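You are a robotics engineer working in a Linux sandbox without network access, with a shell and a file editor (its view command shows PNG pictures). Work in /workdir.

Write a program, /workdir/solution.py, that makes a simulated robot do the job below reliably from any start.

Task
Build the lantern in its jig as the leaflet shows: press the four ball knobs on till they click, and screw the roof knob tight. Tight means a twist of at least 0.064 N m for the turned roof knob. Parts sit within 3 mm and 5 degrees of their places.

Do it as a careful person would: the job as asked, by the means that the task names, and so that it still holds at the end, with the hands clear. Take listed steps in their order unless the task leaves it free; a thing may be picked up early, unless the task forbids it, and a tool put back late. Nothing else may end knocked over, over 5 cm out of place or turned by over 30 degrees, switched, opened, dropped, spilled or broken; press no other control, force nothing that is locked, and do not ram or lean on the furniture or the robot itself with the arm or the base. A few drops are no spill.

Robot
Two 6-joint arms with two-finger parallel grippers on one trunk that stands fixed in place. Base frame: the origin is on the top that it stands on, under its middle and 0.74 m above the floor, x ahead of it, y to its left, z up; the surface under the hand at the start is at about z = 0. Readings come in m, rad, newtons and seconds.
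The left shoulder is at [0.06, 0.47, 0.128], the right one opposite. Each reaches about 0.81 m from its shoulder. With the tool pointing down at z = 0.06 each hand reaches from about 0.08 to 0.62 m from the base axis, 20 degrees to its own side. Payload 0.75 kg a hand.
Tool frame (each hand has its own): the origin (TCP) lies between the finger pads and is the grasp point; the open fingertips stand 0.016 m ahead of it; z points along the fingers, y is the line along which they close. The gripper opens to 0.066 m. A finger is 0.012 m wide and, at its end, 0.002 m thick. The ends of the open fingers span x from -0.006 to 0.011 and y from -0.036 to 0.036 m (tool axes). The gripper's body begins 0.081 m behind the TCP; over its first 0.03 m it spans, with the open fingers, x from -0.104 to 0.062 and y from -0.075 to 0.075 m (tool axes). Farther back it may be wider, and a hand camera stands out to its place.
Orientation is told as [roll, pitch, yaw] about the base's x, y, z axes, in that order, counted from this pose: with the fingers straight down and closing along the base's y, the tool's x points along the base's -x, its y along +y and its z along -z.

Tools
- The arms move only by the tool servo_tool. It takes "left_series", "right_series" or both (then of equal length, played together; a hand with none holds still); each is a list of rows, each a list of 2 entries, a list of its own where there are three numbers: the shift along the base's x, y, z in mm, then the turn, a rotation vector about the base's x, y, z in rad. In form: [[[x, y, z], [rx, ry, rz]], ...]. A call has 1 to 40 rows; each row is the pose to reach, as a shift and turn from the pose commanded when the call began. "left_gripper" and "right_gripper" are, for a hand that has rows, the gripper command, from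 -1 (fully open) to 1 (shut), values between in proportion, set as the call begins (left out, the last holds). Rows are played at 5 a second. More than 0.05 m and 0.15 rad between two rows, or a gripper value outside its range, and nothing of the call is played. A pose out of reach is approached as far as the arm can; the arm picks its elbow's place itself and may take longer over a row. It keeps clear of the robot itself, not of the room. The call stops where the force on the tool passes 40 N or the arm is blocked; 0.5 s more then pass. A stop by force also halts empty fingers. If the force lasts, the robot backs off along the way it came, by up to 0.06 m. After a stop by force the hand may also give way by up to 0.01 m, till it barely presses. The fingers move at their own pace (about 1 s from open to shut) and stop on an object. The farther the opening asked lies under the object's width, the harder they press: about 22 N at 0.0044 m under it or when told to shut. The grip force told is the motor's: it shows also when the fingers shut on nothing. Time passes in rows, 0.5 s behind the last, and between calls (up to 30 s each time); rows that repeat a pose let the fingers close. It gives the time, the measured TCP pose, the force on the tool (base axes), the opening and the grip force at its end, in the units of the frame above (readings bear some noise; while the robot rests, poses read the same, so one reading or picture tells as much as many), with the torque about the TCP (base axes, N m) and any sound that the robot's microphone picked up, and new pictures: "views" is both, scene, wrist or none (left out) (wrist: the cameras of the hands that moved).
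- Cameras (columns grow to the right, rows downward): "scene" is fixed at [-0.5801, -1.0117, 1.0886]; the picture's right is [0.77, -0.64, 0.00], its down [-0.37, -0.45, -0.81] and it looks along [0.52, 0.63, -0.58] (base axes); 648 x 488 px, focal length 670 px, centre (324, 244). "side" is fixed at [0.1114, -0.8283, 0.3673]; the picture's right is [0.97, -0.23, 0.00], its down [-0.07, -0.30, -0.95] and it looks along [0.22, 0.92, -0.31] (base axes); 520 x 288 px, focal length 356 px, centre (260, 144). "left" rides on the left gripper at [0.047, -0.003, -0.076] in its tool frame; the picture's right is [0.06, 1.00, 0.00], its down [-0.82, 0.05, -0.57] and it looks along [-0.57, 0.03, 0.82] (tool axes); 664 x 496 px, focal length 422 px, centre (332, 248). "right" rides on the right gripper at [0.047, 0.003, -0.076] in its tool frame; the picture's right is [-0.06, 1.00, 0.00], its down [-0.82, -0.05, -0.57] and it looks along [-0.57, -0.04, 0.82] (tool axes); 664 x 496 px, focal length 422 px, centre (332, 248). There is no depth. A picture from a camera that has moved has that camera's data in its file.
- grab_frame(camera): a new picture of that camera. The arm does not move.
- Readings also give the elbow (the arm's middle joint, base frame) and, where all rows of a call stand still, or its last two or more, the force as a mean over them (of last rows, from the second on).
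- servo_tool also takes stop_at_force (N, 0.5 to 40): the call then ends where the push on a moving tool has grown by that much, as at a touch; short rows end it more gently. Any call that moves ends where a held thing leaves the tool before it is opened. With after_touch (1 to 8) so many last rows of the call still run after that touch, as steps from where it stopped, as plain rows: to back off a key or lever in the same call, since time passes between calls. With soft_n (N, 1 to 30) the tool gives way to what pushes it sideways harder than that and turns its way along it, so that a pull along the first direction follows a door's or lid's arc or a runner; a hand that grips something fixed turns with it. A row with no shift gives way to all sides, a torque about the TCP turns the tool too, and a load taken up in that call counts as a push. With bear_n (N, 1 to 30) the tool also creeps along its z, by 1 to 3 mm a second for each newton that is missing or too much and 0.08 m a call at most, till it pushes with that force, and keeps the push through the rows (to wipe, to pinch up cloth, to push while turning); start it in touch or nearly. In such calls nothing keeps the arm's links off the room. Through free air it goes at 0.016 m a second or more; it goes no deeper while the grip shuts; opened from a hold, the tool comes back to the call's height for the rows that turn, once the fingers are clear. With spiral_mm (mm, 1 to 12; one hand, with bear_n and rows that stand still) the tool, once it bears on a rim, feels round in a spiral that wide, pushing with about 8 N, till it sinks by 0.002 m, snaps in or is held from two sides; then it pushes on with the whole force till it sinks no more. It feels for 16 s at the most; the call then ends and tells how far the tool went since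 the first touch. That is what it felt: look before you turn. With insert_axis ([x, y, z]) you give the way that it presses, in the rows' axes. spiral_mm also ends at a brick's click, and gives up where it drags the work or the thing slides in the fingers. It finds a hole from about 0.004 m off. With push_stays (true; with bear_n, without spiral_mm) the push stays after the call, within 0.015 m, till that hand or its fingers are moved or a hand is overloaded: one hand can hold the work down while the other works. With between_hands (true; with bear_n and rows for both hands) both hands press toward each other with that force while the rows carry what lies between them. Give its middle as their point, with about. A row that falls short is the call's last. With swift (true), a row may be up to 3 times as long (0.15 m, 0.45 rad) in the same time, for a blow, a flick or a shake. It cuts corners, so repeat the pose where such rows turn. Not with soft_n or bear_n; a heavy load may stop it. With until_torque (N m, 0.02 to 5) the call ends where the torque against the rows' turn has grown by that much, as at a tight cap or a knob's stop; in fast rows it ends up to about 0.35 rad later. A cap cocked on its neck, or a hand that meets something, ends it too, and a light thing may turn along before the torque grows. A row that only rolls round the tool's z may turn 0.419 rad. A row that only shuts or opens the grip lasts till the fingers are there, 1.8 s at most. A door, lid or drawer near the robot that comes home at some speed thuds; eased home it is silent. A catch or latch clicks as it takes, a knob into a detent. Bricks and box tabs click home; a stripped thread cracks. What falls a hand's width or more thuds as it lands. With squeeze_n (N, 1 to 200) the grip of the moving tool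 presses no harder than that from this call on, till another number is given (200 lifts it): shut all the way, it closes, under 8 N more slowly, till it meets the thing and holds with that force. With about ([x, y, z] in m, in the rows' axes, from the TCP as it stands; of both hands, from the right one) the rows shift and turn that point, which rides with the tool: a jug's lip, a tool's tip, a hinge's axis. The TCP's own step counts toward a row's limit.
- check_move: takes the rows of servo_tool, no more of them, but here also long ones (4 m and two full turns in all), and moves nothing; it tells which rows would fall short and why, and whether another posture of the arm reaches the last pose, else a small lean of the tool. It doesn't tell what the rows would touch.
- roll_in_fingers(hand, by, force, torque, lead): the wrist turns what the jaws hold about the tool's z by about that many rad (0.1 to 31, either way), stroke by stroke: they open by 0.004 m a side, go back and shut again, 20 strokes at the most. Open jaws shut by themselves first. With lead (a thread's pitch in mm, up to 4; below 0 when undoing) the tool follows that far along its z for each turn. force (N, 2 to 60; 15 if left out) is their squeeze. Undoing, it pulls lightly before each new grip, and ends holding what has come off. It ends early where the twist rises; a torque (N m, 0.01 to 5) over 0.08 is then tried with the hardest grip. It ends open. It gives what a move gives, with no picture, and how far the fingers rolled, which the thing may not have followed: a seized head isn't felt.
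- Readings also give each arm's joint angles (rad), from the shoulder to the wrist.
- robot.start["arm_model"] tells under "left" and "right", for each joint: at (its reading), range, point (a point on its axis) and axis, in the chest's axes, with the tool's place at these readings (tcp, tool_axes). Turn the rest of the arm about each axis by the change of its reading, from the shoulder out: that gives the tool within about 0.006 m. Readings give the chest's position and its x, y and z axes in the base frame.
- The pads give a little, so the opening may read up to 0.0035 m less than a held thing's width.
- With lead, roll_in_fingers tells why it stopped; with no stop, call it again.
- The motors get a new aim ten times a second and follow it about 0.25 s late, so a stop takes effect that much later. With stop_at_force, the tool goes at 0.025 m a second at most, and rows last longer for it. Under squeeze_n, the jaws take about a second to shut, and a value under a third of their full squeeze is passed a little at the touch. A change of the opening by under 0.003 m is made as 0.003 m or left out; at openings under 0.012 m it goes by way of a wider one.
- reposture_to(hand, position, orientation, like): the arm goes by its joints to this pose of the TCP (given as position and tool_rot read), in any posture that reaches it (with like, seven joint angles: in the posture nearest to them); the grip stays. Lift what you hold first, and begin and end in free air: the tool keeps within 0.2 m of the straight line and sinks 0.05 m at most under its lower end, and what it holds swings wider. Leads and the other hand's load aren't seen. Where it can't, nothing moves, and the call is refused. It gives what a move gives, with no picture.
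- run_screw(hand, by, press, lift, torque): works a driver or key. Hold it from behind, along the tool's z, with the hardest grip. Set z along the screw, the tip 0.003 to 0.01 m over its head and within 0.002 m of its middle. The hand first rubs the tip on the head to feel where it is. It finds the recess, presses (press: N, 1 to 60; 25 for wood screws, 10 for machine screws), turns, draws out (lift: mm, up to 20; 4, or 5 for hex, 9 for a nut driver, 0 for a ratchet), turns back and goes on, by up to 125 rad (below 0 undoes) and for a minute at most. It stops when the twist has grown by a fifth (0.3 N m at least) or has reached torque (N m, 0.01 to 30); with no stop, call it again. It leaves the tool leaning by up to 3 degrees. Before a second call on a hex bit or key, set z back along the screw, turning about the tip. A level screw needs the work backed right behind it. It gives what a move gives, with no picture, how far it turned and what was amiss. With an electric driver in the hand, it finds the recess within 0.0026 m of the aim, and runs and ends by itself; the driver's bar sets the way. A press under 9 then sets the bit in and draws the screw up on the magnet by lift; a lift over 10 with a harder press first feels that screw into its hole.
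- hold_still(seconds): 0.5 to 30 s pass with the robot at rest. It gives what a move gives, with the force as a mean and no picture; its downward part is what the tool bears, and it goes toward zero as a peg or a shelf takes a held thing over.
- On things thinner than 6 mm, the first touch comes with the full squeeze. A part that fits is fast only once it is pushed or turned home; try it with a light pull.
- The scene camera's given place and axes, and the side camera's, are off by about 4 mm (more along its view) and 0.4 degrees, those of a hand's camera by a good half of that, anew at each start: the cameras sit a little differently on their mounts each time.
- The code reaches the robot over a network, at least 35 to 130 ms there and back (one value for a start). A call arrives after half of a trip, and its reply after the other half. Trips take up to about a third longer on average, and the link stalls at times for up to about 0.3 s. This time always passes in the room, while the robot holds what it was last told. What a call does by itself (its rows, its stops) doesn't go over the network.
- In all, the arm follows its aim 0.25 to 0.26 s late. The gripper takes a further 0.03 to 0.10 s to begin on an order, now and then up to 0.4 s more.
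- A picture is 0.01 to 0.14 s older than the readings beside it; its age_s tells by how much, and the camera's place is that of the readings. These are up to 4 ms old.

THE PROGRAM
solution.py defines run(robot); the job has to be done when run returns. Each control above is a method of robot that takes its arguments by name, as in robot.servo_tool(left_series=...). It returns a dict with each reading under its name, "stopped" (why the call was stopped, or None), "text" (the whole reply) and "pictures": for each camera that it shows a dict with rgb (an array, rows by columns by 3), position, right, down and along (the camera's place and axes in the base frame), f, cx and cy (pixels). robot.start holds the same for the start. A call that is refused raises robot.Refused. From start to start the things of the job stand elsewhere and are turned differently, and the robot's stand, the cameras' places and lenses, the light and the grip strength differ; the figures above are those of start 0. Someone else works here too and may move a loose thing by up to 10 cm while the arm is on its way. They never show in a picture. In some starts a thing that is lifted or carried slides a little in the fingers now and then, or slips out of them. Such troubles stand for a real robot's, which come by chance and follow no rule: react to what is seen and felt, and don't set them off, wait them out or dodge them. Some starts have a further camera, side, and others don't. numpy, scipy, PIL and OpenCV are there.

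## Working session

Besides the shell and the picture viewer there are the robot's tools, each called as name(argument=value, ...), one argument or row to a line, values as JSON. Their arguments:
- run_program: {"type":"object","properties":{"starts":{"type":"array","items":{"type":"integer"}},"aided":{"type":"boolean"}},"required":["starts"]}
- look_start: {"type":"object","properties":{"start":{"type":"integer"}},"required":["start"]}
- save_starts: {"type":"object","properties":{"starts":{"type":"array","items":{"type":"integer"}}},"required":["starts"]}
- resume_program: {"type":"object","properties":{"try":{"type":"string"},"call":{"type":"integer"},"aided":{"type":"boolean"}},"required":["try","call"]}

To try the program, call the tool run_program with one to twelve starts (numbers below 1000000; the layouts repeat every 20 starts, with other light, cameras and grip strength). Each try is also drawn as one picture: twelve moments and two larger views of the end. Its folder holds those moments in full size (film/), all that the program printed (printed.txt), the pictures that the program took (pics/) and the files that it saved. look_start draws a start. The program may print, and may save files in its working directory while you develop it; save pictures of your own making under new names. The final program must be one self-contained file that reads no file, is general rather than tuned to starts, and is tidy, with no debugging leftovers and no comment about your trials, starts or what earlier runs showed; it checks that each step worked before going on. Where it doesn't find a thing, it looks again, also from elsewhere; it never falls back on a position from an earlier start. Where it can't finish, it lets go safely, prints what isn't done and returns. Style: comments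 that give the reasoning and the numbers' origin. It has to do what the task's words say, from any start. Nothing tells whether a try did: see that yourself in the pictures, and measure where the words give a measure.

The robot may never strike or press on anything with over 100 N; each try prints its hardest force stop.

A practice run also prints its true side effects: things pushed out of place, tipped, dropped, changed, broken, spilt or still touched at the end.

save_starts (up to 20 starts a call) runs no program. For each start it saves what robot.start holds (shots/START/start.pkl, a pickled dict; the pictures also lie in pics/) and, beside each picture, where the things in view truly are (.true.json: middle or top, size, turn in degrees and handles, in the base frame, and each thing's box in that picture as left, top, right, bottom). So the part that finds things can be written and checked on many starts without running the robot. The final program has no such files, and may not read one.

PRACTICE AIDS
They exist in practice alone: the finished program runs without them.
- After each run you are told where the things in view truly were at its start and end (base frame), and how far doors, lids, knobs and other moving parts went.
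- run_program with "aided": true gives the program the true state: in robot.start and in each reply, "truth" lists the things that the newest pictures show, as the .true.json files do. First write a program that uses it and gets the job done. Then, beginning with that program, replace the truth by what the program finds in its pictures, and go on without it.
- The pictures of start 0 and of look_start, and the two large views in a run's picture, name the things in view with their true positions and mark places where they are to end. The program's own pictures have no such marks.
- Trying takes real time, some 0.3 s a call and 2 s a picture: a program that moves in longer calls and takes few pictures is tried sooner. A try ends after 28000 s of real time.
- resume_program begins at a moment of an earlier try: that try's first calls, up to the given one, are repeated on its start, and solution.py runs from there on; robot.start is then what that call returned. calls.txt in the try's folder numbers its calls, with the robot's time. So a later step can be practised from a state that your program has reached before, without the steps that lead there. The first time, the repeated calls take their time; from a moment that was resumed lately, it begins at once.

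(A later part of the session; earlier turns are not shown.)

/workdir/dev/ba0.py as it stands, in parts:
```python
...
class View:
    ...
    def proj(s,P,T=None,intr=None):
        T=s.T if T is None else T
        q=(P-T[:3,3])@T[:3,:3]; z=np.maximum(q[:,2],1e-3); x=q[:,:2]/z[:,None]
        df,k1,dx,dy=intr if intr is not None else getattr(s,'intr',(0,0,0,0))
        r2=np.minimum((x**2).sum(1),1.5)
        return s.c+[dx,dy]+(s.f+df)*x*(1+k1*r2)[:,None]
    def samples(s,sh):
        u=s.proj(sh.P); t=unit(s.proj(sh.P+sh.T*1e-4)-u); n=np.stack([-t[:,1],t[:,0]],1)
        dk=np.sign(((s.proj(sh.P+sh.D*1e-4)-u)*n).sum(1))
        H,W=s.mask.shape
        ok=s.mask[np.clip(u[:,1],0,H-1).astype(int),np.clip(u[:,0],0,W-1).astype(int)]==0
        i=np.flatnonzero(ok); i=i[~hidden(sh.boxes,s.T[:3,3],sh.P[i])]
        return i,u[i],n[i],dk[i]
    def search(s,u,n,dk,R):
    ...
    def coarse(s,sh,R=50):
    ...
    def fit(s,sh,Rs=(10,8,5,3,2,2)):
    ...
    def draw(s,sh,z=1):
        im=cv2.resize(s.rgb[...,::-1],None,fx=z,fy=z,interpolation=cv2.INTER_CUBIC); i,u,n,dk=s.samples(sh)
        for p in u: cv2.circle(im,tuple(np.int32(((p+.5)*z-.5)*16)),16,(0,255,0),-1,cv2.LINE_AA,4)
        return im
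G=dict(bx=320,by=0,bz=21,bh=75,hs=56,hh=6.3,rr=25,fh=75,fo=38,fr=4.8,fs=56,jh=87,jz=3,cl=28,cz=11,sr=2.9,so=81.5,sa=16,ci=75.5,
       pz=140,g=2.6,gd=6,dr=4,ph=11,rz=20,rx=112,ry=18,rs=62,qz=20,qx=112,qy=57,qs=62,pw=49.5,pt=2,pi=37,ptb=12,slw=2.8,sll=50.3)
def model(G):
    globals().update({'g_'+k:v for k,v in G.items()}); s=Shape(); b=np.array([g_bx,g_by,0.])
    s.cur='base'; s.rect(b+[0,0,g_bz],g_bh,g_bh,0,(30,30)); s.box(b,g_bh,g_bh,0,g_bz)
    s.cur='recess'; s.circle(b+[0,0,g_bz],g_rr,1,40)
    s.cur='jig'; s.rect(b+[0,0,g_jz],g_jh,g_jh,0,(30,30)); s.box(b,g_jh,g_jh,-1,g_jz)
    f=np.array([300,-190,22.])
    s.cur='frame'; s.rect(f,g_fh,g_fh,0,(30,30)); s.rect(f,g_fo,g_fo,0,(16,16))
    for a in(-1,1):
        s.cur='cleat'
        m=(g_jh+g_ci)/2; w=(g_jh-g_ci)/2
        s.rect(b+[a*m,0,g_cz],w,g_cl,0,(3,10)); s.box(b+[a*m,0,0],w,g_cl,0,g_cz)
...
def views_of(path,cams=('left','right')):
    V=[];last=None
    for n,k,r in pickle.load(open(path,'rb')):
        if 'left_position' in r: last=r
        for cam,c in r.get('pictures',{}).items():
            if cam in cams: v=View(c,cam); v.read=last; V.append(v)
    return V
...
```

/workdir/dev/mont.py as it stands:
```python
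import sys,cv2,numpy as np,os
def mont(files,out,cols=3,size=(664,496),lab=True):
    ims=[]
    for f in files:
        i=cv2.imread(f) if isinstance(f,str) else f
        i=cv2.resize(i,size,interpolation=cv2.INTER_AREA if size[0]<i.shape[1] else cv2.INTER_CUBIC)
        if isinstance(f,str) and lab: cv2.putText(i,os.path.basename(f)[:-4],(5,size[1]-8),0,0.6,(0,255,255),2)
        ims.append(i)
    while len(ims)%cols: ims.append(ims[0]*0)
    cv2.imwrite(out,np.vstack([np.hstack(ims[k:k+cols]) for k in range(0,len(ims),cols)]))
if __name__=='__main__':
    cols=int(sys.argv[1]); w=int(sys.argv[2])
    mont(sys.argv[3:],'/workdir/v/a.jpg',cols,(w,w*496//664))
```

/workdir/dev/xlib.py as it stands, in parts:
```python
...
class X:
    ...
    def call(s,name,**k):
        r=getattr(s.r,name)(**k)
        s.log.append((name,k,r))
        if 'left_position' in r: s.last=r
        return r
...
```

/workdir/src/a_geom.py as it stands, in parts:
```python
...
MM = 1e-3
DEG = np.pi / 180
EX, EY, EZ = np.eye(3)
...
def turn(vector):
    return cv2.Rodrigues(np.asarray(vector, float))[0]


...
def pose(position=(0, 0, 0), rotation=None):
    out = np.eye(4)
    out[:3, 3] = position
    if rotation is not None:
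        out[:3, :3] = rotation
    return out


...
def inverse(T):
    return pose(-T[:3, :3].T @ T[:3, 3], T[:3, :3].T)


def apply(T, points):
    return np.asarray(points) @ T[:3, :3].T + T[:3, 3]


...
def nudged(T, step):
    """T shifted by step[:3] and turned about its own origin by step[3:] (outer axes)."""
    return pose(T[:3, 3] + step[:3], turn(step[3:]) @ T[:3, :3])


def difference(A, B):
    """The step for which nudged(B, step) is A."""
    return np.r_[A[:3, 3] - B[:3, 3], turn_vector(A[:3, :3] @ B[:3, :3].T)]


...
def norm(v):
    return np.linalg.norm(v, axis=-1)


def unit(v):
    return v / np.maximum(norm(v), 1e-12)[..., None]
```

View /workdir/v/a.jpg

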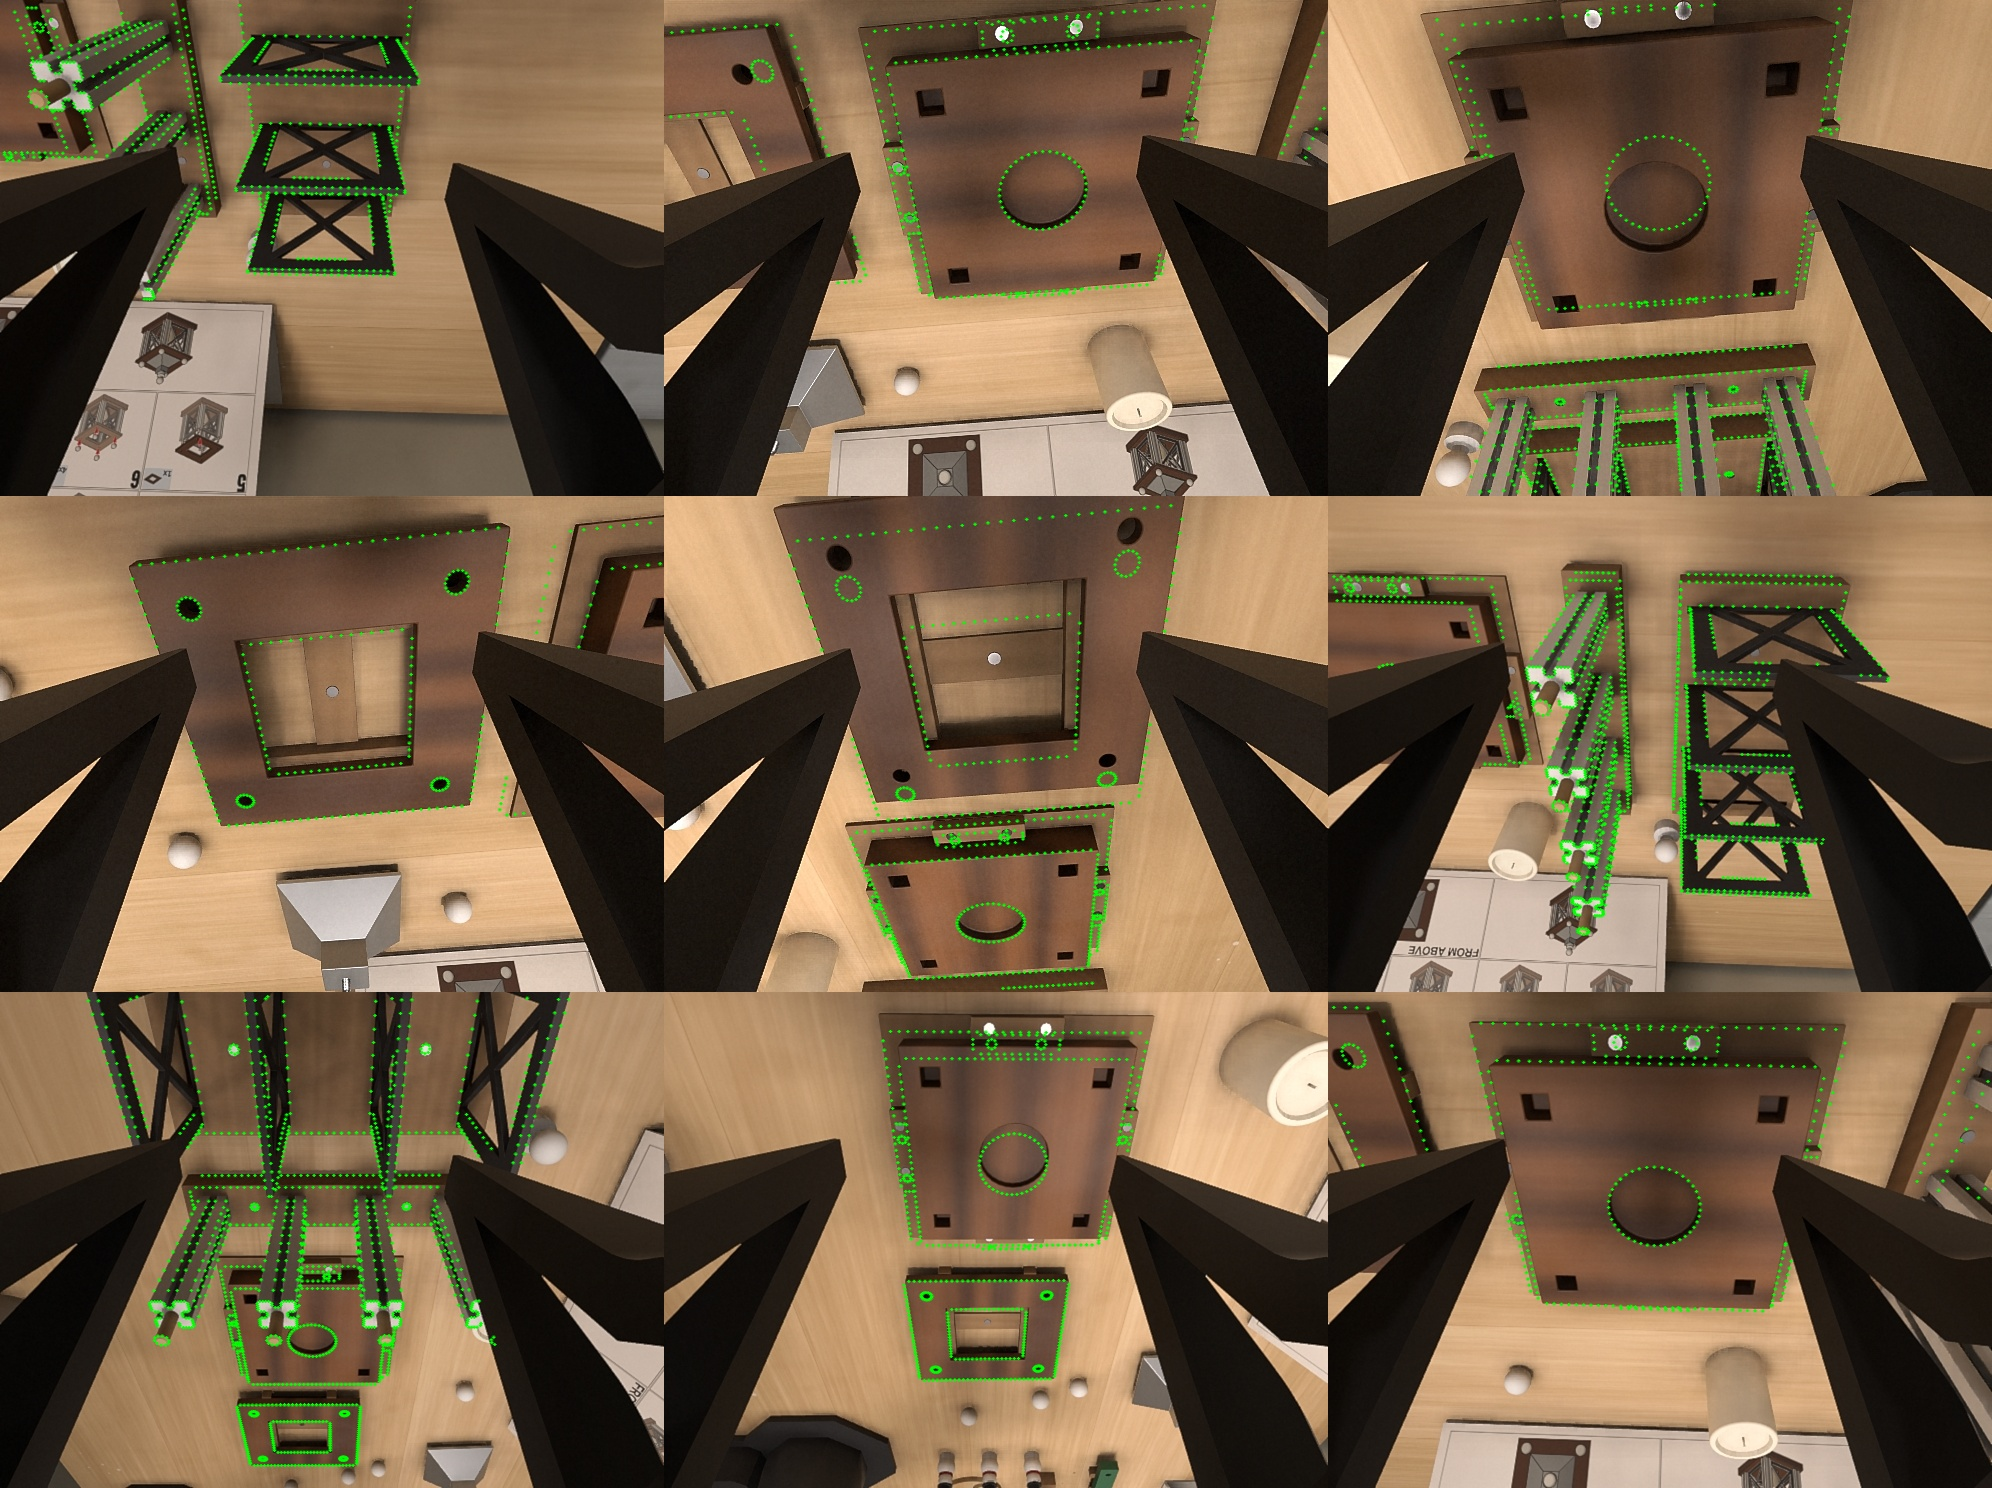

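```bash
cd /workdir; sed -i 's/by=0,bz=21/by=10,bz=21/; s/s.box(b,g_bh,g_bh,0,g_bz)/s.box(b,g_bh,g_bh,0,g_bz-.6)/; s/fo=38/fo=40/; s/rx=112/rx=115/; s/qx=112/qx=114/' dev/ba0.py
cat > dev/ba1.py <<'EOF'
from ba0 import *
def bundle(V,G,model,free,Rs=(5,4,3,2,2,2),intr=False,quiet=False):
    I=np.zeros(4)
    for R in Rs:
        sh=model(G); obs=[]
        for v in V:
            v.intr=I; v.fit(sh,(R+1,R,))
            i,u,n,dk=v.samples(sh)
            if len(i)<60: continue
            ok,off=v.search(u,n,dk,R); obs.append((v,i[ok],n[ok],(u+off[:,None]*n)[ok]))
        for it in range(3):
            sh=model(G); dP=[(model({**G,k:G[k]+1e-3}).P) for k in free]
            N=len(free)+4; H=np.eye(N)*.05; g=np.zeros(N); back=[]; allr=[]
            if not intr: H[-4:,-4:]=np.eye(4)*1e12
            for v,i,n,tg in obs:
                f=lambda P,T,I:((v.proj(P[i],T,I)-tg)*n).sum(1)
                r=f(sh.P,v.T,I); allr.append(r)
                A=np.stack([(f(p,v.T,I)-r)/1e-3 for p in dP]+[(f(sh.P,v.T,I+e*1e-5)-r)/1e-5 for e in np.eye(4)],1)
                B=np.stack([(f(sh.P,nudged(v.T,e*1e-6),I)-r)/1e-6 for e in np.eye(6)],1)
                w=1/(1+(r/(R/3.5))**2)**2
                Bi=np.linalg.inv(B.T*w@B+np.diag(1/np.array([.01]*3+[.1]*3)**2)); AB=A.T*w@B
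                H+=A.T*w@A-AB@Bi@AB.T; g+=A.T@(w*r)-AB@Bi@(B.T@(w*r)); back.append((v,Bi,AB,B.T@(w*r)))
            d=-np.linalg.solve(H,g)
            for k,x in zip(free,d): G[k]+=x
            I=I+d[-4:]
            for v,Bi,AB,gb in back: v.T=nudged(v.T,-Bi@(gb+AB.T@d)); v.intr=I
        if not quiet: print(R,np.median(abs(np.concatenate(allr))).round(3),I.round(4))
    print({k:round(float(G[k]),2) for k in free})
    return obs
if __name__=='__main__':
    V=views_of('runs/003_start0/log.pkl'); sh=model(G)
    for v in V: v.coarse(sh); v.fit(sh)
    free=[k for k in G if k not in()]
    bundle(V,G,model,free)
    bundle(V,G,model,free,(2,2,2),True)
    sh=model(G)
    for k,v in enumerate(V):
        d=difference(v.T,v.T0)
        print(k,v.name,(d[:3]/MM).round(1),(d[3:]/DEG).round(2),len(getattr(v,'r',[])),np.median(abs(getattr(v,'r',np.ones(1)))).round(2),v.read[v.name+'_joint angles'])
    pickle.dump(G,open('dev/G.pkl','wb'))
    mont([V[i].draw(sh,1.5) for i in (1,3,11,17)],'v/a.jpg',2,(996,744))
EOF
python3 dev/ba1.py
```

```text
5 0.437 [ 0.  0.  0. -0.]
4 0.238 [ 0.  0.  0. -0.]
3 0.192 [ 0.  0.  0. -0.]
2 0.178 [ 0.  0.  0. -0.]
2 0.176 [ 0.  0.  0. -0.]
2 0.176 [ 0.  0.  0. -0.]
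{'bx': 319.97, 'by': 9.85, 'bz': 25.84, 'bh': 74.85, 'hs': 56.13, 'hh': 6.45, 'rr': 25.21, 'fh': 74.71, 'fo': 40.14, 'fr': 4.65, 'fs': 55.95, 'jh': 88.91, 'jz': 3.94, 'cl': 29.83, 'cz': 12.81, 'sr': 3.25, 'so': 82.42, 'sa': 18.01, 'ci': 76.2, 'pz': 139.99, 'g': 2.67, 'gd': 6.07, 'dr': 4.02, 'ph': 10.84, 'rz': 19.48, 'rx': 117.97, 'ry': 19.94, 'rs': 62.08, 'qz': 21.48, 'qx': 111.88, 'qy': 58.08, 'qs': 62.17, 'pw': 49.14, 'pt': 1.9, 'pi': 36.61, 'ptb': 11.09, 'slw': 2.66, 'sll': 52.08}
2 0.177 [ 0.3556  0.     -0.0195  0.4081]
2 0.175 [ 0.437   0.     -0.0027  0.4869]
2 0.176 [0.4844 0.     0.0092 0.4758]
{'bx': 319.97, 'by': 9.84, 'bz': 25.83, 'bh': 74.85, 'hs': 56.14, 'hh': 6.45, 'rr': 25.22, 'fh': 74.71, 'fo': 40.14, 'fr': 4.65, 'fs': 55.94, 'jh': 88.92, 'jz': 3.9, 'cl': 29.82, 'cz': 12.79, 'sr': 3.26, 'so': 82.38, 'sa': 18.02, 'ci': 76.17, 'pz': 140.02, 'g': 2.67, 'gd': 6.06, 'dr': 4.02, 'ph': 10.84, 'rz': 19.49, 'rx': 117.95, 'ry': 19.95, 'rs': 62.08, 'qz': 21.49, 'qx': 111.86, 'qy': 58.09, 'qs': 62.15, 'pw': 49.14, 'pt': 1.9, 'pi': 36.61, 'ptb': 11.11, 'slw': 2.67, 'sll': 52.07}
0 right [-1.3  3.7 -1. ] [ 1.61 -1.18 -1.08] 343 0.17 [0.937, 0.442, 0.0, 0.986, 0.0, 1.726, 0.932]
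1 left [-4.8  5.6  4.1] [-1.65 -1.23 -3.12] 679 0.18 [0.712, 0.136, 0.0, 1.433, 0.0, 1.588, 0.709]
2 left [-5.1  6.   3.9] [-1.46 -1.47 -3.16] 775 0.18 [0.627, -0.195, 0.0, 1.67, 0.0, 1.667, 0.628]
3 right [-2.1  4.3 -0.1] [ 1.84 -0.82 -1.12] 477 0.16 [1.168, 0.45, 0.0, 1.148, -0.002, 1.536, 1.162]
4 right [-2.1  4.  -0.2] [ 1.85 -0.81 -1.1 ] 314 0.23 [1.157, 0.597, 0.0, 1.124, -0.002, 1.428, 1.161]
5 right [-1.6  4.6 -0.1] [ 1.64 -0.63 -1.29] 195 0.3 [1.096, 0.677, 0.0, 1.105, 0.0, 1.365, 1.1]
6 right [-4.8  5.8 -1.6] [ 2.06 -0.7  -1.17] 757 0.13 [1.002, 0.518, 0.0, 1.162, 0.023, 1.508, -0.572]
7 right [-4.8  6.1 -1.3] [ 2.14 -0.6  -1.11] 635 0.15 [1.019, 0.532, 0.0, 1.243, 0.003, 1.34, -0.553]
8 right [-2.9  5.8 -1.7] [ 2.07 -0.84 -1.09] 503 0.24 [1.093, 0.464, 0.0, 1.319, -0.014, 1.382, 0.307]
9 right [-2.1  4.5 -1. ] [ 1.65 -1.17 -1.13] 376 0.24 [1.068, 0.18, 0.0, 1.62, -0.019, 1.347, 1.061]
10 right [-1.5  4.3 -1. ] [ 1.66 -1.24 -1.12] 270 0.13 [1.0, -0.038, 0.0, 1.969, -0.005, 1.21, 1.011]
11 right [-3.7  5.7 -1.8] [ 1.85 -1.08 -1.17] 658 0.15 [0.754, -0.009, 0.0, 1.941, 0.021, 1.237, -0.824]
12 right [-0.9  4.   0.5] [ 1.16 -1.39 -1.58] 896 0.21 [0.459, -0.279, 0.0, 2.461, 0.401, 0.635, -0.873]
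13 right [-1.2  4.6 -2. ] [ 1.73 -1.44 -1.07] 214 0.12 [0.773, -0.063, 0.0, 1.869, -0.016, 1.335, 0.25]
14 right [-0.2  4.3 -1. ] [ 1.23 -1.28 -1.16] 40 0.08 [0.607, 0.302, 0.0, 1.466, 0.005, 1.375, 0.079]
15 right [0. 0. 0.] [-2.79  1.15  2.6 ] 0 1.0 [0.552, 0.084, 0.0, 2.032, -0.019, 0.609, 0.038]
16 right [-0.2  2.9 -2.1] [ 1.55 -1.51 -1.03] 242 0.1 [0.754, -0.094, 0.0, 1.606, -0.028, 1.639, 0.75]
17 left [-6.2  4.7  4.9] [-1.97 -0.74 -3.13] 1309 0.18 [1.058, -0.251, 0.0, 1.794, -0.005, 1.593, 1.059]
18 left [3.5 0.7 3.4] [-1.45 -1.48 -3.11] 1469 0.18 [0.539, -0.099, 0.0, 1.662, 0.01, 1.6, -1.038]
19 left [2.1 0.1 3.2] [-2.06 -0.75 -3.17] 668 0.21 [0.993, 0.291, 0.0, 1.18, -0.005, 1.672, -0.574]
20 left [-2.9  4.7  4.5] [-2.17 -0.45 -3.2 ] 652 0.15 [1.175, 0.443, 0.0, 1.002, -0.019, 1.709, 0.644]
21 left [-6.9  4.8  5. ] [-2.22 -0.59 -3.14] 468 0.2 [1.175, 0.476, 0.0, 1.171, -0.007, 1.496, 1.169]
22 left [-6.3  4.3  5.1] [-2.13 -0.54 -3.11] 314 0.23 [1.154, 0.592, 0.0, 1.136, -0.002, 1.417, 1.157]
23 left [-6.6  5.3  5. ] [-2.24 -0.57 -3.15] 686 0.16 [1.155, 0.483, 0.0, 0.946, 0.003, 1.735, 1.157]
```

View /workdir/v/a.jpg

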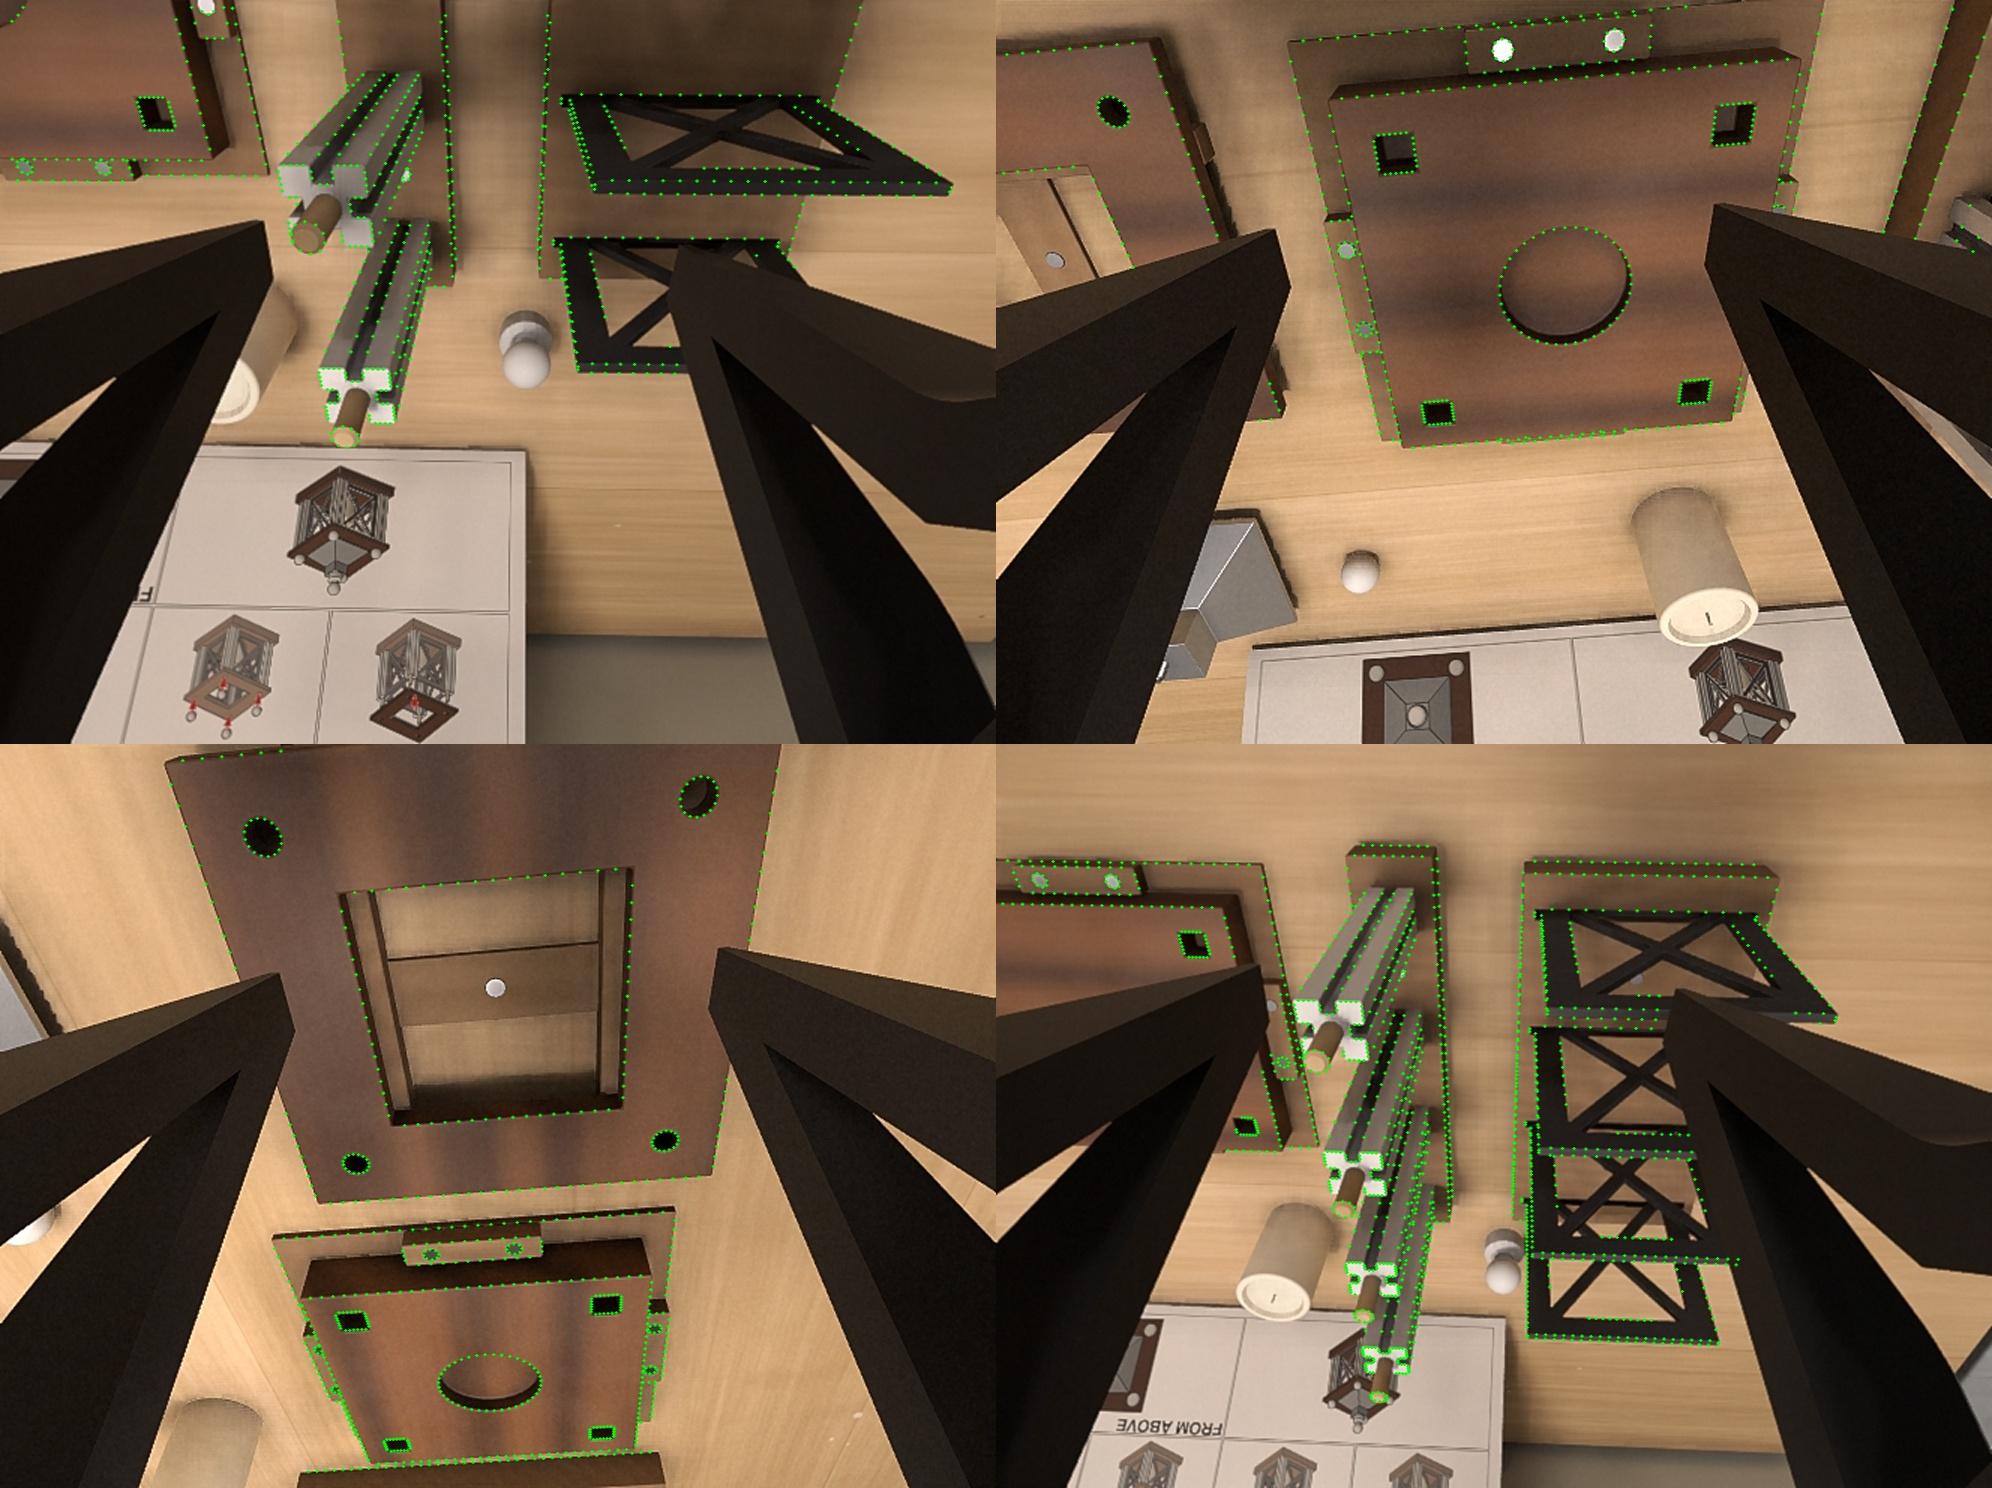

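```bash
cd /workdir; cat > dev/kin0.py <<'EOF'
from ba0 import *
class Kin:
    def __init__(s,m,chest):
        k=[0,1,3,4,5,6]
        s.at=np.array(m['at'])[k]; s.pt=np.array(m['point'])[k]+chest; s.ax=unit(np.array(m['axis'])[k]); s.range=np.array(m['range'])[k]
        u,_,v=np.linalg.svd(np.array(m['tool_axes']).T); s.T=pose(np.array(m['tcp'])+chest,u@v)
    def fk(s,q,full=False):
        M=np.eye(4); pts=[];axs=[]
        for a,p,d in zip(s.ax,s.pt,q-s.at):
            pts.append(apply(M,p)); axs.append(M[:3,:3]@a)
            R=turn(a*d); M=M@pose(p-R@p,R)
        return (M@s.T,np.array(pts),np.array(axs)) if full else M@s.T
    def jac(s,q):
        T,p,a=s.fk(q,True); return np.vstack([np.cross(a,T[:3,3]-p).T,a.T])
    def ik(s,T,q):
        for i in range(20): q=q+np.linalg.solve(s.jac(q),difference(T,s.fk(q)))
        return q
    def grav(s,q):
        T,p,a=s.fk(q,True)
        ms=[(1,.8,p[1]+.7*(p[2]-p[1])),(2,.32,(p[2]+p[3])/2),(3,.41,(p[3]+p[4])/2),(4,.37,p[4]+.6*(p[5]-p[4])),(5,.6,apply(T,[-.024,0,-.09]))]
        return np.array([sum(np.cross(c-p[j],-9.81*m*EZ)@a[j] for k,m,c in ms if k>=j) for j in range(6)])
R0=np.diag([-1.,1,-1])
def rpose(r,h): return pose(r[h+'_position'],Rotation.from_euler('xyz',r[h+'_tool_rot']).as_matrix()@R0)
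def rq(r,h): return np.array(r[h+'_joint angles'])[[0,1,3,4,5,6]]
if __name__=='__main__':
    np.set_printoptions(suppress=True,linewidth=200,precision=2)
    from scipy.optimize import least_squares
    G=pickle.load(open('dev/G.pkl','rb'))
    V=views_of('runs/003_start0/log.pkl'); sh=model(G)
    for v in V: v.c[1]+=.5; v.coarse(sh); v.fit(sh)
    st=V[0].read
    for h in('left','right'):
        K=Kin(st['arm_model'][h],np.array([0,0,.128])); W=[v for v in V if v.name==h and len(getattr(v,'r',[]))>100]
        for v in W[:5]:
            d=difference(rpose(v.read,h),K.fk(rq(v.read,h))); M=inverse(rpose(v.read,h))@v.T0
            print('fk',d[:3]/MM,d[3:]/DEG,M[:3,3]/MM)
        M=inverse(rpose(st,h))@W[0].T0
        qs=[K.ik(v.T0@inverse(M),rq(v.read,h)) for v in W]
        for useg,useb in((0,0),(1,0),(1,1)):
            def res(x,pr=True):
                out=[]
                for v,q in zip(W,qs):
                    T=nudged(K.fk(q+x[:6]*DEG+useg*x[12:18]*DEG*K.grav(q))@nudged(M,np.r_[x[6:9]*MM,x[9:12]*DEG]),np.r_[useb*x[18:21]*MM,0,0,0])
                    d=difference(v.T,T); out.append(np.r_[d[:3]/MM/.3,d[3:]/DEG/.08])
                if not pr: return np.array(out)*[.3,.3,.3,.08,.08,.08]
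                return np.r_[np.ravel(out),x[:6]/3,x[6:9]/2,x[9:12]/.25,x[12:18]/1,x[18:]/5]
            x=least_squares(res,np.zeros(21)).x
            print(h,x[:6],x[6:9],x[9:12],x[12:18],x[18:]); print('rms',res(x,False).std(0))
        print(res(x,False))
EOF
python3 dev/kin0.py
```

```text
fk [-0.05 -0.13 -0.58] [-0.    0.   -0.04] [ 46.22  -3.68 -75.24]
fk [0.3  0.28 0.31] [-0.01 -0.09  0.13] [ 46.27  -3.71 -74.89]
fk [ 0.01  0.28 -0.07] [ 0.03  0.05 -0.05] [ 46.68  -3.8  -75.02]
fk [-0.04 -0.01  0.44] [ 0.03  0.08 -0.08] [ 46.25  -2.51 -74.97]
fk [-0.16 -0.22 -0.17] [ 0.06  0.02 -0.01] [ 46.01  -2.35 -75.32]
left [ 0.33 -0.65 -1.72  0.43  0.59 -2.73] [2.56 3.64 9.19] [ 0.04 -0.26 -0.03] [0. 0. 0. 0. 0. 0.] [0. 0. 0.]
rms [1.21 1.24 1.85 0.38 0.09 0.22]
left [ 0.36 -1.5   1.98  0.39  0.35 -2.7 ] [1.67 3.52 8.36] [ 0.06 -0.39 -0.03] [-0.    0.1  -0.79  1.52  1.21  0.01] [0. 0. 0.]
rms [1.13 1.21 1.18 0.37 0.14 0.21]
left [-0.18 -0.18  1.33  0.42  0.94 -3.24] [0.73 3.93 0.91] [-0.   -0.37 -0.03] [ 0.    0.03 -0.97  1.63  0.74 -0.03] [-6.25  0.78 -9.19]
rms [1.   0.94 1.16 0.36 0.08 0.21]
[[-0.53  0.66 -0.   -0.    0.13 -0.07]
 [ 0.55 -0.09 -0.19  0.09  0.12 -0.05]
 [-0.12  0.23  0.13 -0.04  0.07 -0.07]
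 [ 0.14  0.18 -0.43  0.1   0.   -0.06]
 [-0.02 -0.18 -0.08 -0.07 -0.03 -0.09]
 [-0.15 -0.29  1.07 -0.22  0.   -0.1 ]
 [-1.79  1.9   0.99 -0.38 -0.09 -0.14]
 [ 2.24 -1.81 -2.83  0.9  -0.1   0.58]
 [-0.35 -0.62  1.32 -0.38 -0.08 -0.  ]]
fk [-0.78 -0.1   0.12] [-0.    0.03  0.05] [ 46.91   3.17 -76.11]
fk [-0.41  0.46 -0.45] [-0.07 -0.02 -0.01] [ 47.03   2.42 -76.07]
fk [-0.57  0.38 -0.11] [0.04 0.1  0.09] [ 46.86   3.13 -76.23]
fk [ 0.14 -0.19 -0.5 ] [-0.01  0.14 -0.01] [ 47.42   3.08 -76.13]
fk [ 0.39 -0.04  0.31] [ 0.11 -0.02  0.08] [ 46.84   3.15 -76.13]
right [ 0.55 -0.56  0.81  0.3  -2.03  1.58] [-2.21 -0.16  0.63] [-0.02 -0.43  0.01] [0. 0. 0. 0. 0. 0.] [0. 0. 0.]
rms [0.32 0.71 0.53 0.06 0.09 0.04]
right [ 0.55 -0.86 -0.28  0.29 -2.03  1.59] [-2.43 -0.03  0.93] [-0.03 -0.45  0.01] [0.   0.03 0.27 0.34 0.39 0.02] [0. 0. 0.]
rms [0.32 0.68 0.21 0.09 0.06 0.03]
right [ 0.03  0.07 -0.83  0.28 -1.77  1.07] [-2.79 -0.33  0.75] [-0.05 -0.42  0.01] [ 0.   -0.02  0.22  0.14 -0.1  -0.01] [-5.35 -0.04 -0.15]
rms [0.22 0.24 0.17 0.05 0.06 0.03]
[[ 0.18  0.   -0.18 -0.07  0.09 -0.06]
 [ 0.03  0.25  0.29  0.02  0.01 -0.04]
 [-0.08 -0.14  0.14  0.02  0.07  0.01]
 [-0.24 -0.18 -0.    0.01  0.08  0.03]
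 [-0.02 -0.14  0.09  0.01  0.02 -0.02]
 [-0.03  0.03  0.07  0.01  0.04  0.  ]
 [ 0.15  0.16 -0.06 -0.02  0.04  0.01]
 [-0.34  0.38 -0.04 -0.1  -0.13 -0.03]
 [-0.19  0.25  0.08 -0.03 -0.1   0.03]
 [ 0.03  0.07  0.03  0.05  0.    0.03]
 [-0.22  0.14 -0.1  -0.04 -0.04  0.05]
 [ 0.17 -0.25  0.11  0.03 -0.03  0.02]
 [ 0.55 -0.56 -0.42  0.09  0.   -0.04]]
```

```bash
cd /workdir; cat > solution.py <<'EOF'
import sys,os,time
sys.path[:0]=['/workdir/dev','/workdir/src']
from kin0 import *
import xlib
def run(robot):
    x=xlib.X(robot); st=robot.start; rng=np.random.default_rng(1)
    H=('left','right')
    K={h:Kin(st['arm_model'][h],np.array([0,0,.128])) for h in H}
    C={h:rpose(st,h) for h in H}; rec=[]
    def play(Ts,**k):
        a={}
        for h in H:
            a[h+'_series']=[[list(d[:3]*1000),list(d[3:])] for d in (difference(T,C[h]) for T in Ts[h])]
            C[h]=Ts[h][-1]
        r=x.call('servo_tool',**a,**k); rec.append((Ts,r)); return r
    def still(t):
        r=x.call('hold_still',seconds=t); rec.append(({h:[C[h]] for h in H},r))
    def go(T):
        n=int(max(max(norm(difference(T[h],C[h])[:3])/.03,norm(difference(T[h],C[h])[3:])/.13) for h in H))+1
        return play({h:[nudged(C[h],difference(T[h],C[h])*min(1,i/n)) for i in range(1,n+3)] for h in H})
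    def both(p,yaw=0,tilt=0):
        return {h:pose([p[0],p[1]*s,p[2]],turn(EZ*yaw*DEG*-s)@turn(-EY*tilt*DEG)@R0) for h,s in zip(H,(1,-1))}
    try:
        still(1); still(5)
        go(both((.3,.2,.28)))
        for t in (.5,.5,.5,1,2,4,8): still(t)
        for j in range(6):
            for d in (4,4,4,4,8,-4,-4,-4,-4,-4,-4,-8,8):
                play({h:[K[h].fk(K[h].ik(C[h],rq(x.last,h))+np.eye(6)[j]*d*1e-3)]*2 for h in H})
        for p,yaw,tilt in (((.3,.14,.24),0,0),((.3,.14,.24),90,0),((.3,.14,.28),90,30),((.3,.3,.3),0,30),((.2,.25,.26),0,0),((.2,.25,.26),180,0),((.3,.2,.3),180,-30),((.3,.2,.3),90,0),((.4,.3,.3),0,0),((.4,.3,.3),-80,0),((.3,.2,.28),0,0)):
            r=go(both(p,yaw,tilt)); still(.5); still(.5)
            q={h:K[h].ik(C[h],rq(x.last,h)) for h in H}
            play({h:[K[h].fk(q[h]+np.ones(6)*a*(-1)**i*1e-3) for i,a in enumerate([20,17,15,13,12,11,10,9,8,7,6,5,4,3,2,1,0]) for _ in range(2)] for h in H})
            still(3)
    finally:
        pickle.dump((st,rec),open('rec.pkl','wb'))
EOF
```

```text
(no output)
```

run_program(
  starts=[0,1,5,8],
  aided=true,
)

```text
start 0: the program ran to its end; ended at 286 s after 143 calls; force stops 0; side effects: none; picture: runs/004_start0/film.png
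truly, at the start (base frame, m): corner post middle [0.247, 0.165, 0.083], turned -90.0 degrees; cross panel middle [0.247, 0.285, 0.064], turned -90.0 degrees; corner post middle [0.309, 0.165, 0.083], turned -90.0 degrees; cross panel middle [0.309, 0.285, 0.064], turned -90.0 degrees; corner post middle [0.371, 0.165, 0.083], turned -90.0 degrees; cross panel middle [0.371, 0.285, 0.064], turned -90.0 degrees; corner post middle [0.433, 0.165, 0.083], turned -90.0 degrees; cross panel middle [0.433, 0.285, 0.064], turned -90.0 degrees; pillar candle middle [0.486, 0.073, 0.033], turned -160.0 degrees; square top frame middle [0.3, -0.19, 0.017], turned -90.0 degrees; tin roof middle [0.496, -0.2, 0.035], turned 89.0 degrees; ball knob middle [0.409, -0.301, 0.01], turned -145.0 degrees; ball knob middle [0.365, -0.325, 0.01], turned 97.0 degrees; ball knob middle [0.503, -0.108, 0.01], turned -66.0 degrees; ball knob middle [0.276, -0.361, 0.01], turned -119.0 degrees; turned roof knob middle [0.496, 0.222, 0.022], turned 144.0 degrees
truly, at the end (base frame, m): corner post middle [0.247, 0.165, 0.083], turned -90.0 degrees; cross panel middle [0.247, 0.285, 0.064], turned -90.0 degrees; corner post middle [0.309, 0.165, 0.083], turned -90.0 degrees; cross panel middle [0.309, 0.285, 0.064], turned -90.0 degrees; corner post middle [0.371, 0.165, 0.083], turned -90.0 degrees; cross panel middle [0.371, 0.285, 0.064], turned -90.0 degrees; corner post middle [0.433, 0.165, 0.083], turned -90.0 degrees; cross panel middle [0.433, 0.285, 0.064], turned -90.0 degrees; pillar candle middle [0.486, 0.073, 0.033], turned -160.0 degrees; square top frame middle [0.3, -0.19, 0.017], turned -90.0 degrees; tin roof middle [0.496, -0.2, 0.035], turned 89.0 degrees; ball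 knob middle [0.409, -0.301, 0.01], turned -145.0 degrees; ball knob middle [0.365, -0.325, 0.01], turned 97.0 degrees; ball knob middle [0.503, -0.108, 0.01], turned -66.0 degrees; ball knob middle [0.276, -0.361, 0.01], turned -119.0 degrees; turned roof knob middle [0.496, 0.222, 0.022], turned 144.0 degrees

start 1: the program ran to its end; ended at 287 s after 143 calls; force stops 0; side effects: none; picture: runs/004_start1/film.png
truly, at the start (base frame, m): corner post middle [0.247, 0.165, 0.083], turned -90.0 degrees; cross panel middle [0.247, 0.285, 0.064], turned -90.0 degrees; corner post middle [0.309, 0.165, 0.083], turned -90.0 degrees; cross panel middle [0.309, 0.285, 0.064], turned -90.0 degrees; corner post middle [0.371, 0.165, 0.083], turned -90.0 degrees; cross panel middle [0.371, 0.285, 0.064], turned -90.0 degrees; corner post middle [0.433, 0.165, 0.083], turned -90.0 degrees; cross panel middle [0.433, 0.285, 0.064], turned -90.0 degrees; pillar candle middle [0.449, -0.138, 0.033], turned 87.0 degrees; square top frame middle [0.3, -0.19, 0.017], turned -90.0 degrees; tin roof middle [0.576, -0.295, 0.035], turned 27.0 degrees; ball knob middle [0.178, -0.058, 0.01], turned 52.0 degrees; ball knob middle [0.443, -0.054, 0.01], turned -5.0 degrees; ball knob middle [0.422, -0.25, 0.01], turned -19.0 degrees; ball knob middle [0.161, -0.22, 0.01], turned 74.0 degrees; turned roof knob middle [0.122, 0.013, 0.022], turned -73.0 degrees
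truly, at the end (base frame, m): corner post middle [0.247, 0.165, 0.083], turned -90.0 degrees; cross panel middle [0.247, 0.285, 0.064], turned -90.0 degrees; corner post middle [0.309, 0.165, 0.083], turned -90.0 degrees; cross panel middle [0.309, 0.285, 0.064], turned -90.0 degrees; corner post middle [0.371, 0.165, 0.083], turned -90.0 degrees; cross panel middle [0.371, 0.285, 0.064], turned -90.0 degrees; corner post middle [0.433, 0.165, 0.083], turned -90.0 degrees; cross panel middle [0.433, 0.285, 0.064], turned -90.0 degrees; pillar candle middle [0.449, -0.138, 0.033], turned 87.0 degrees; square top frame middle [0.3, -0.19, 0.017], turned -90.0 degrees; tin roof middle [0.576, -0.295, 0.035], turned 27.0 degrees; ball knob middle [0.178, -0.058, 0.01], turned 52.0 degrees; ball knob middle [0.443, -0.054, 0.01], turned -5.0 degrees; ball knob middle [0.422, -0.25, 0.01], turned -19.0 degrees; ball knob middle [0.161, -0.22, 0.01], turned 74.0 degrees; turned roof knob middle [0.122, 0.013, 0.022], turned -73.0 degrees

start 5: the program ran to its end; ended at 285 s after 143 calls; force stops 0; side effects: none; picture: runs/004_start5/film.png
truly, at the start (base frame, m): corner post middle [0.197, 0.115, 0.083], turned -90.0 degrees; cross panel middle [0.197, 0.235, 0.064], turned -90.0 degrees; corner post middle [0.259, 0.115, 0.083], turned -90.0 degrees; cross panel middle [0.259, 0.235, 0.064], turned -90.0 degrees; corner post middle [0.321, 0.115, 0.083], turned -90.0 degrees; cross panel middle [0.321, 0.235, 0.064], turned -90.0 degrees; corner post middle [0.383, 0.115, 0.083], turned -90.0 degrees; cross panel middle [0.383, 0.235, 0.064], turned -90.0 degrees; pillar candle middle [0.079, -0.056, 0.033], turned -3.0 degrees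; square top frame middle [0.25, -0.24, 0.017], turned -90.0 degrees; tin roof middle [0.517, -0.341, 0.035], turned 72.0 degrees; ball knob middle [0.13, -0.122, 0.01], turned 39.0 degrees; ball knob middle [0.175, -0.367, 0.01], turned -31.0 degrees; ball knob middle [0.446, -0.241, 0.01], turned 123.0 degrees; ball knob middle [0.385, -0.202, 0.01], turned 72.0 degrees; turned roof knob middle [0.439, -0.087, 0.022], turned -15.0 degrees
truly, at the end (base frame, m): corner post middle [0.197, 0.115, 0.083], turned -90.0 degrees; cross panel middle [0.197, 0.235, 0.064], turned -90.0 degrees; corner post middle [0.259, 0.115, 0.083], turned -90.0 degrees; cross panel middle [0.259, 0.235, 0.064], turned -90.0 degrees; corner post middle [0.321, 0.115, 0.083], turned -90.0 degrees; cross panel middle [0.321, 0.235, 0.064], turned -90.0 degrees; corner post middle [0.383, 0.115, 0.083], turned -90.0 degrees; cross panel middle [0.383, 0.235, 0.064], turned -90.0 degrees; pillar candle middle [0.079, -0.056, 0.033], turned -3.0 degrees; square top frame middle [0.25, -0.24, 0.017], turned -90.0 degrees; tin roof middle [0.517, -0.341, 0.035], turned 72.0 degrees; ball knob middle [0.13, -0.122, 0.01], turned 39.0 degrees; ball knob middle [0.175, -0.367, 0.01], turned -31.0 degrees; ball knob middle [0.446, -0.241, 0.01], turned 123.0 degrees; ball knob middle [0.385, -0.202, 0.01], turned 72.0 degrees; turned roof knob middle [0.439, -0.087, 0.022], turned -15.0 degrees

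start 8: the program ran to its end; ended at 284 s after 143 calls; force stops 0; side effects: none; picture: runs/004_start8/film.png
truly, at the start (base frame, m): corner post middle [0.247, 0.115, 0.083], turned -90.0 degrees; cross panel middle [0.247, 0.235, 0.064], turned -90.0 degrees; corner post middle [0.309, 0.115, 0.083], turned -90.0 degrees; cross panel middle [0.309, 0.235, 0.064], turned -90.0 degrees; corner post middle [0.371, 0.115, 0.083], turned -90.0 degrees; cross panel middle [0.371, 0.235, 0.064], turned -90.0 degrees; corner post middle [0.433, 0.115, 0.083], turned -90.0 degrees; cross panel middle [0.433, 0.235, 0.064], turned -90.0 degrees; pillar candle middle [0.486, 0.023, 0.033], turned 48.0 degrees; square top frame middle [0.3, -0.24, 0.017], turned -90.0 degrees; tin roof middle [0.471, -0.204, 0.035], turned 96.0 degrees; ball knob middle [0.421, -0.289, 0.01], turned 178.0 degrees; ball knob middle [0.296, -0.414, 0.01], turned 156.0 degrees; ball knob middle [0.39, -0.381, 0.01], turned -166.0 degrees; ball knob middle [0.463, -0.331, 0.01], turned -56.0 degrees; turned roof knob middle [0.186, -0.163, 0.022], turned -35.0 degrees
truly, at the end (base frame, m): corner post middle [0.247, 0.115, 0.083], turned -90.0 degrees; cross panel middle [0.247, 0.235, 0.064], turned -90.0 degrees; corner post middle [0.309, 0.115, 0.083], turned -90.0 degrees; cross panel middle [0.309, 0.235, 0.064], turned -90.0 degrees; corner post middle [0.371, 0.115, 0.083], turned -90.0 degrees; cross panel middle [0.371, 0.235, 0.064], turned -90.0 degrees; corner post middle [0.433, 0.115, 0.083], turned -90.0 degrees; cross panel middle [0.433, 0.235, 0.064], turned -90.0 degrees; pillar candle middle [0.486, 0.023, 0.033], turned 48.0 degrees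; square top frame middle [0.3, -0.24, 0.017], turned -90.0 degrees; tin roof middle [0.471, -0.204, 0.035], turned 96.0 degrees; ball knob middle [0.421, -0.289, 0.01], turned 178.0 degrees; ball knob middle [0.296, -0.414, 0.01], turned 156.0 degrees; ball knob middle [0.39, -0.381, 0.01], turned -166.0 degrees; ball knob middle [0.463, -0.331, 0.01], turned -56.0 degrees; turned roof knob middle [0.186, -0.163, 0.022], turned -35.0 degrees
```

```bash
ls /workdir/runs
```

```text
002_start2
003_start0
004_start0
004_start1
004_start5
004_start8
```

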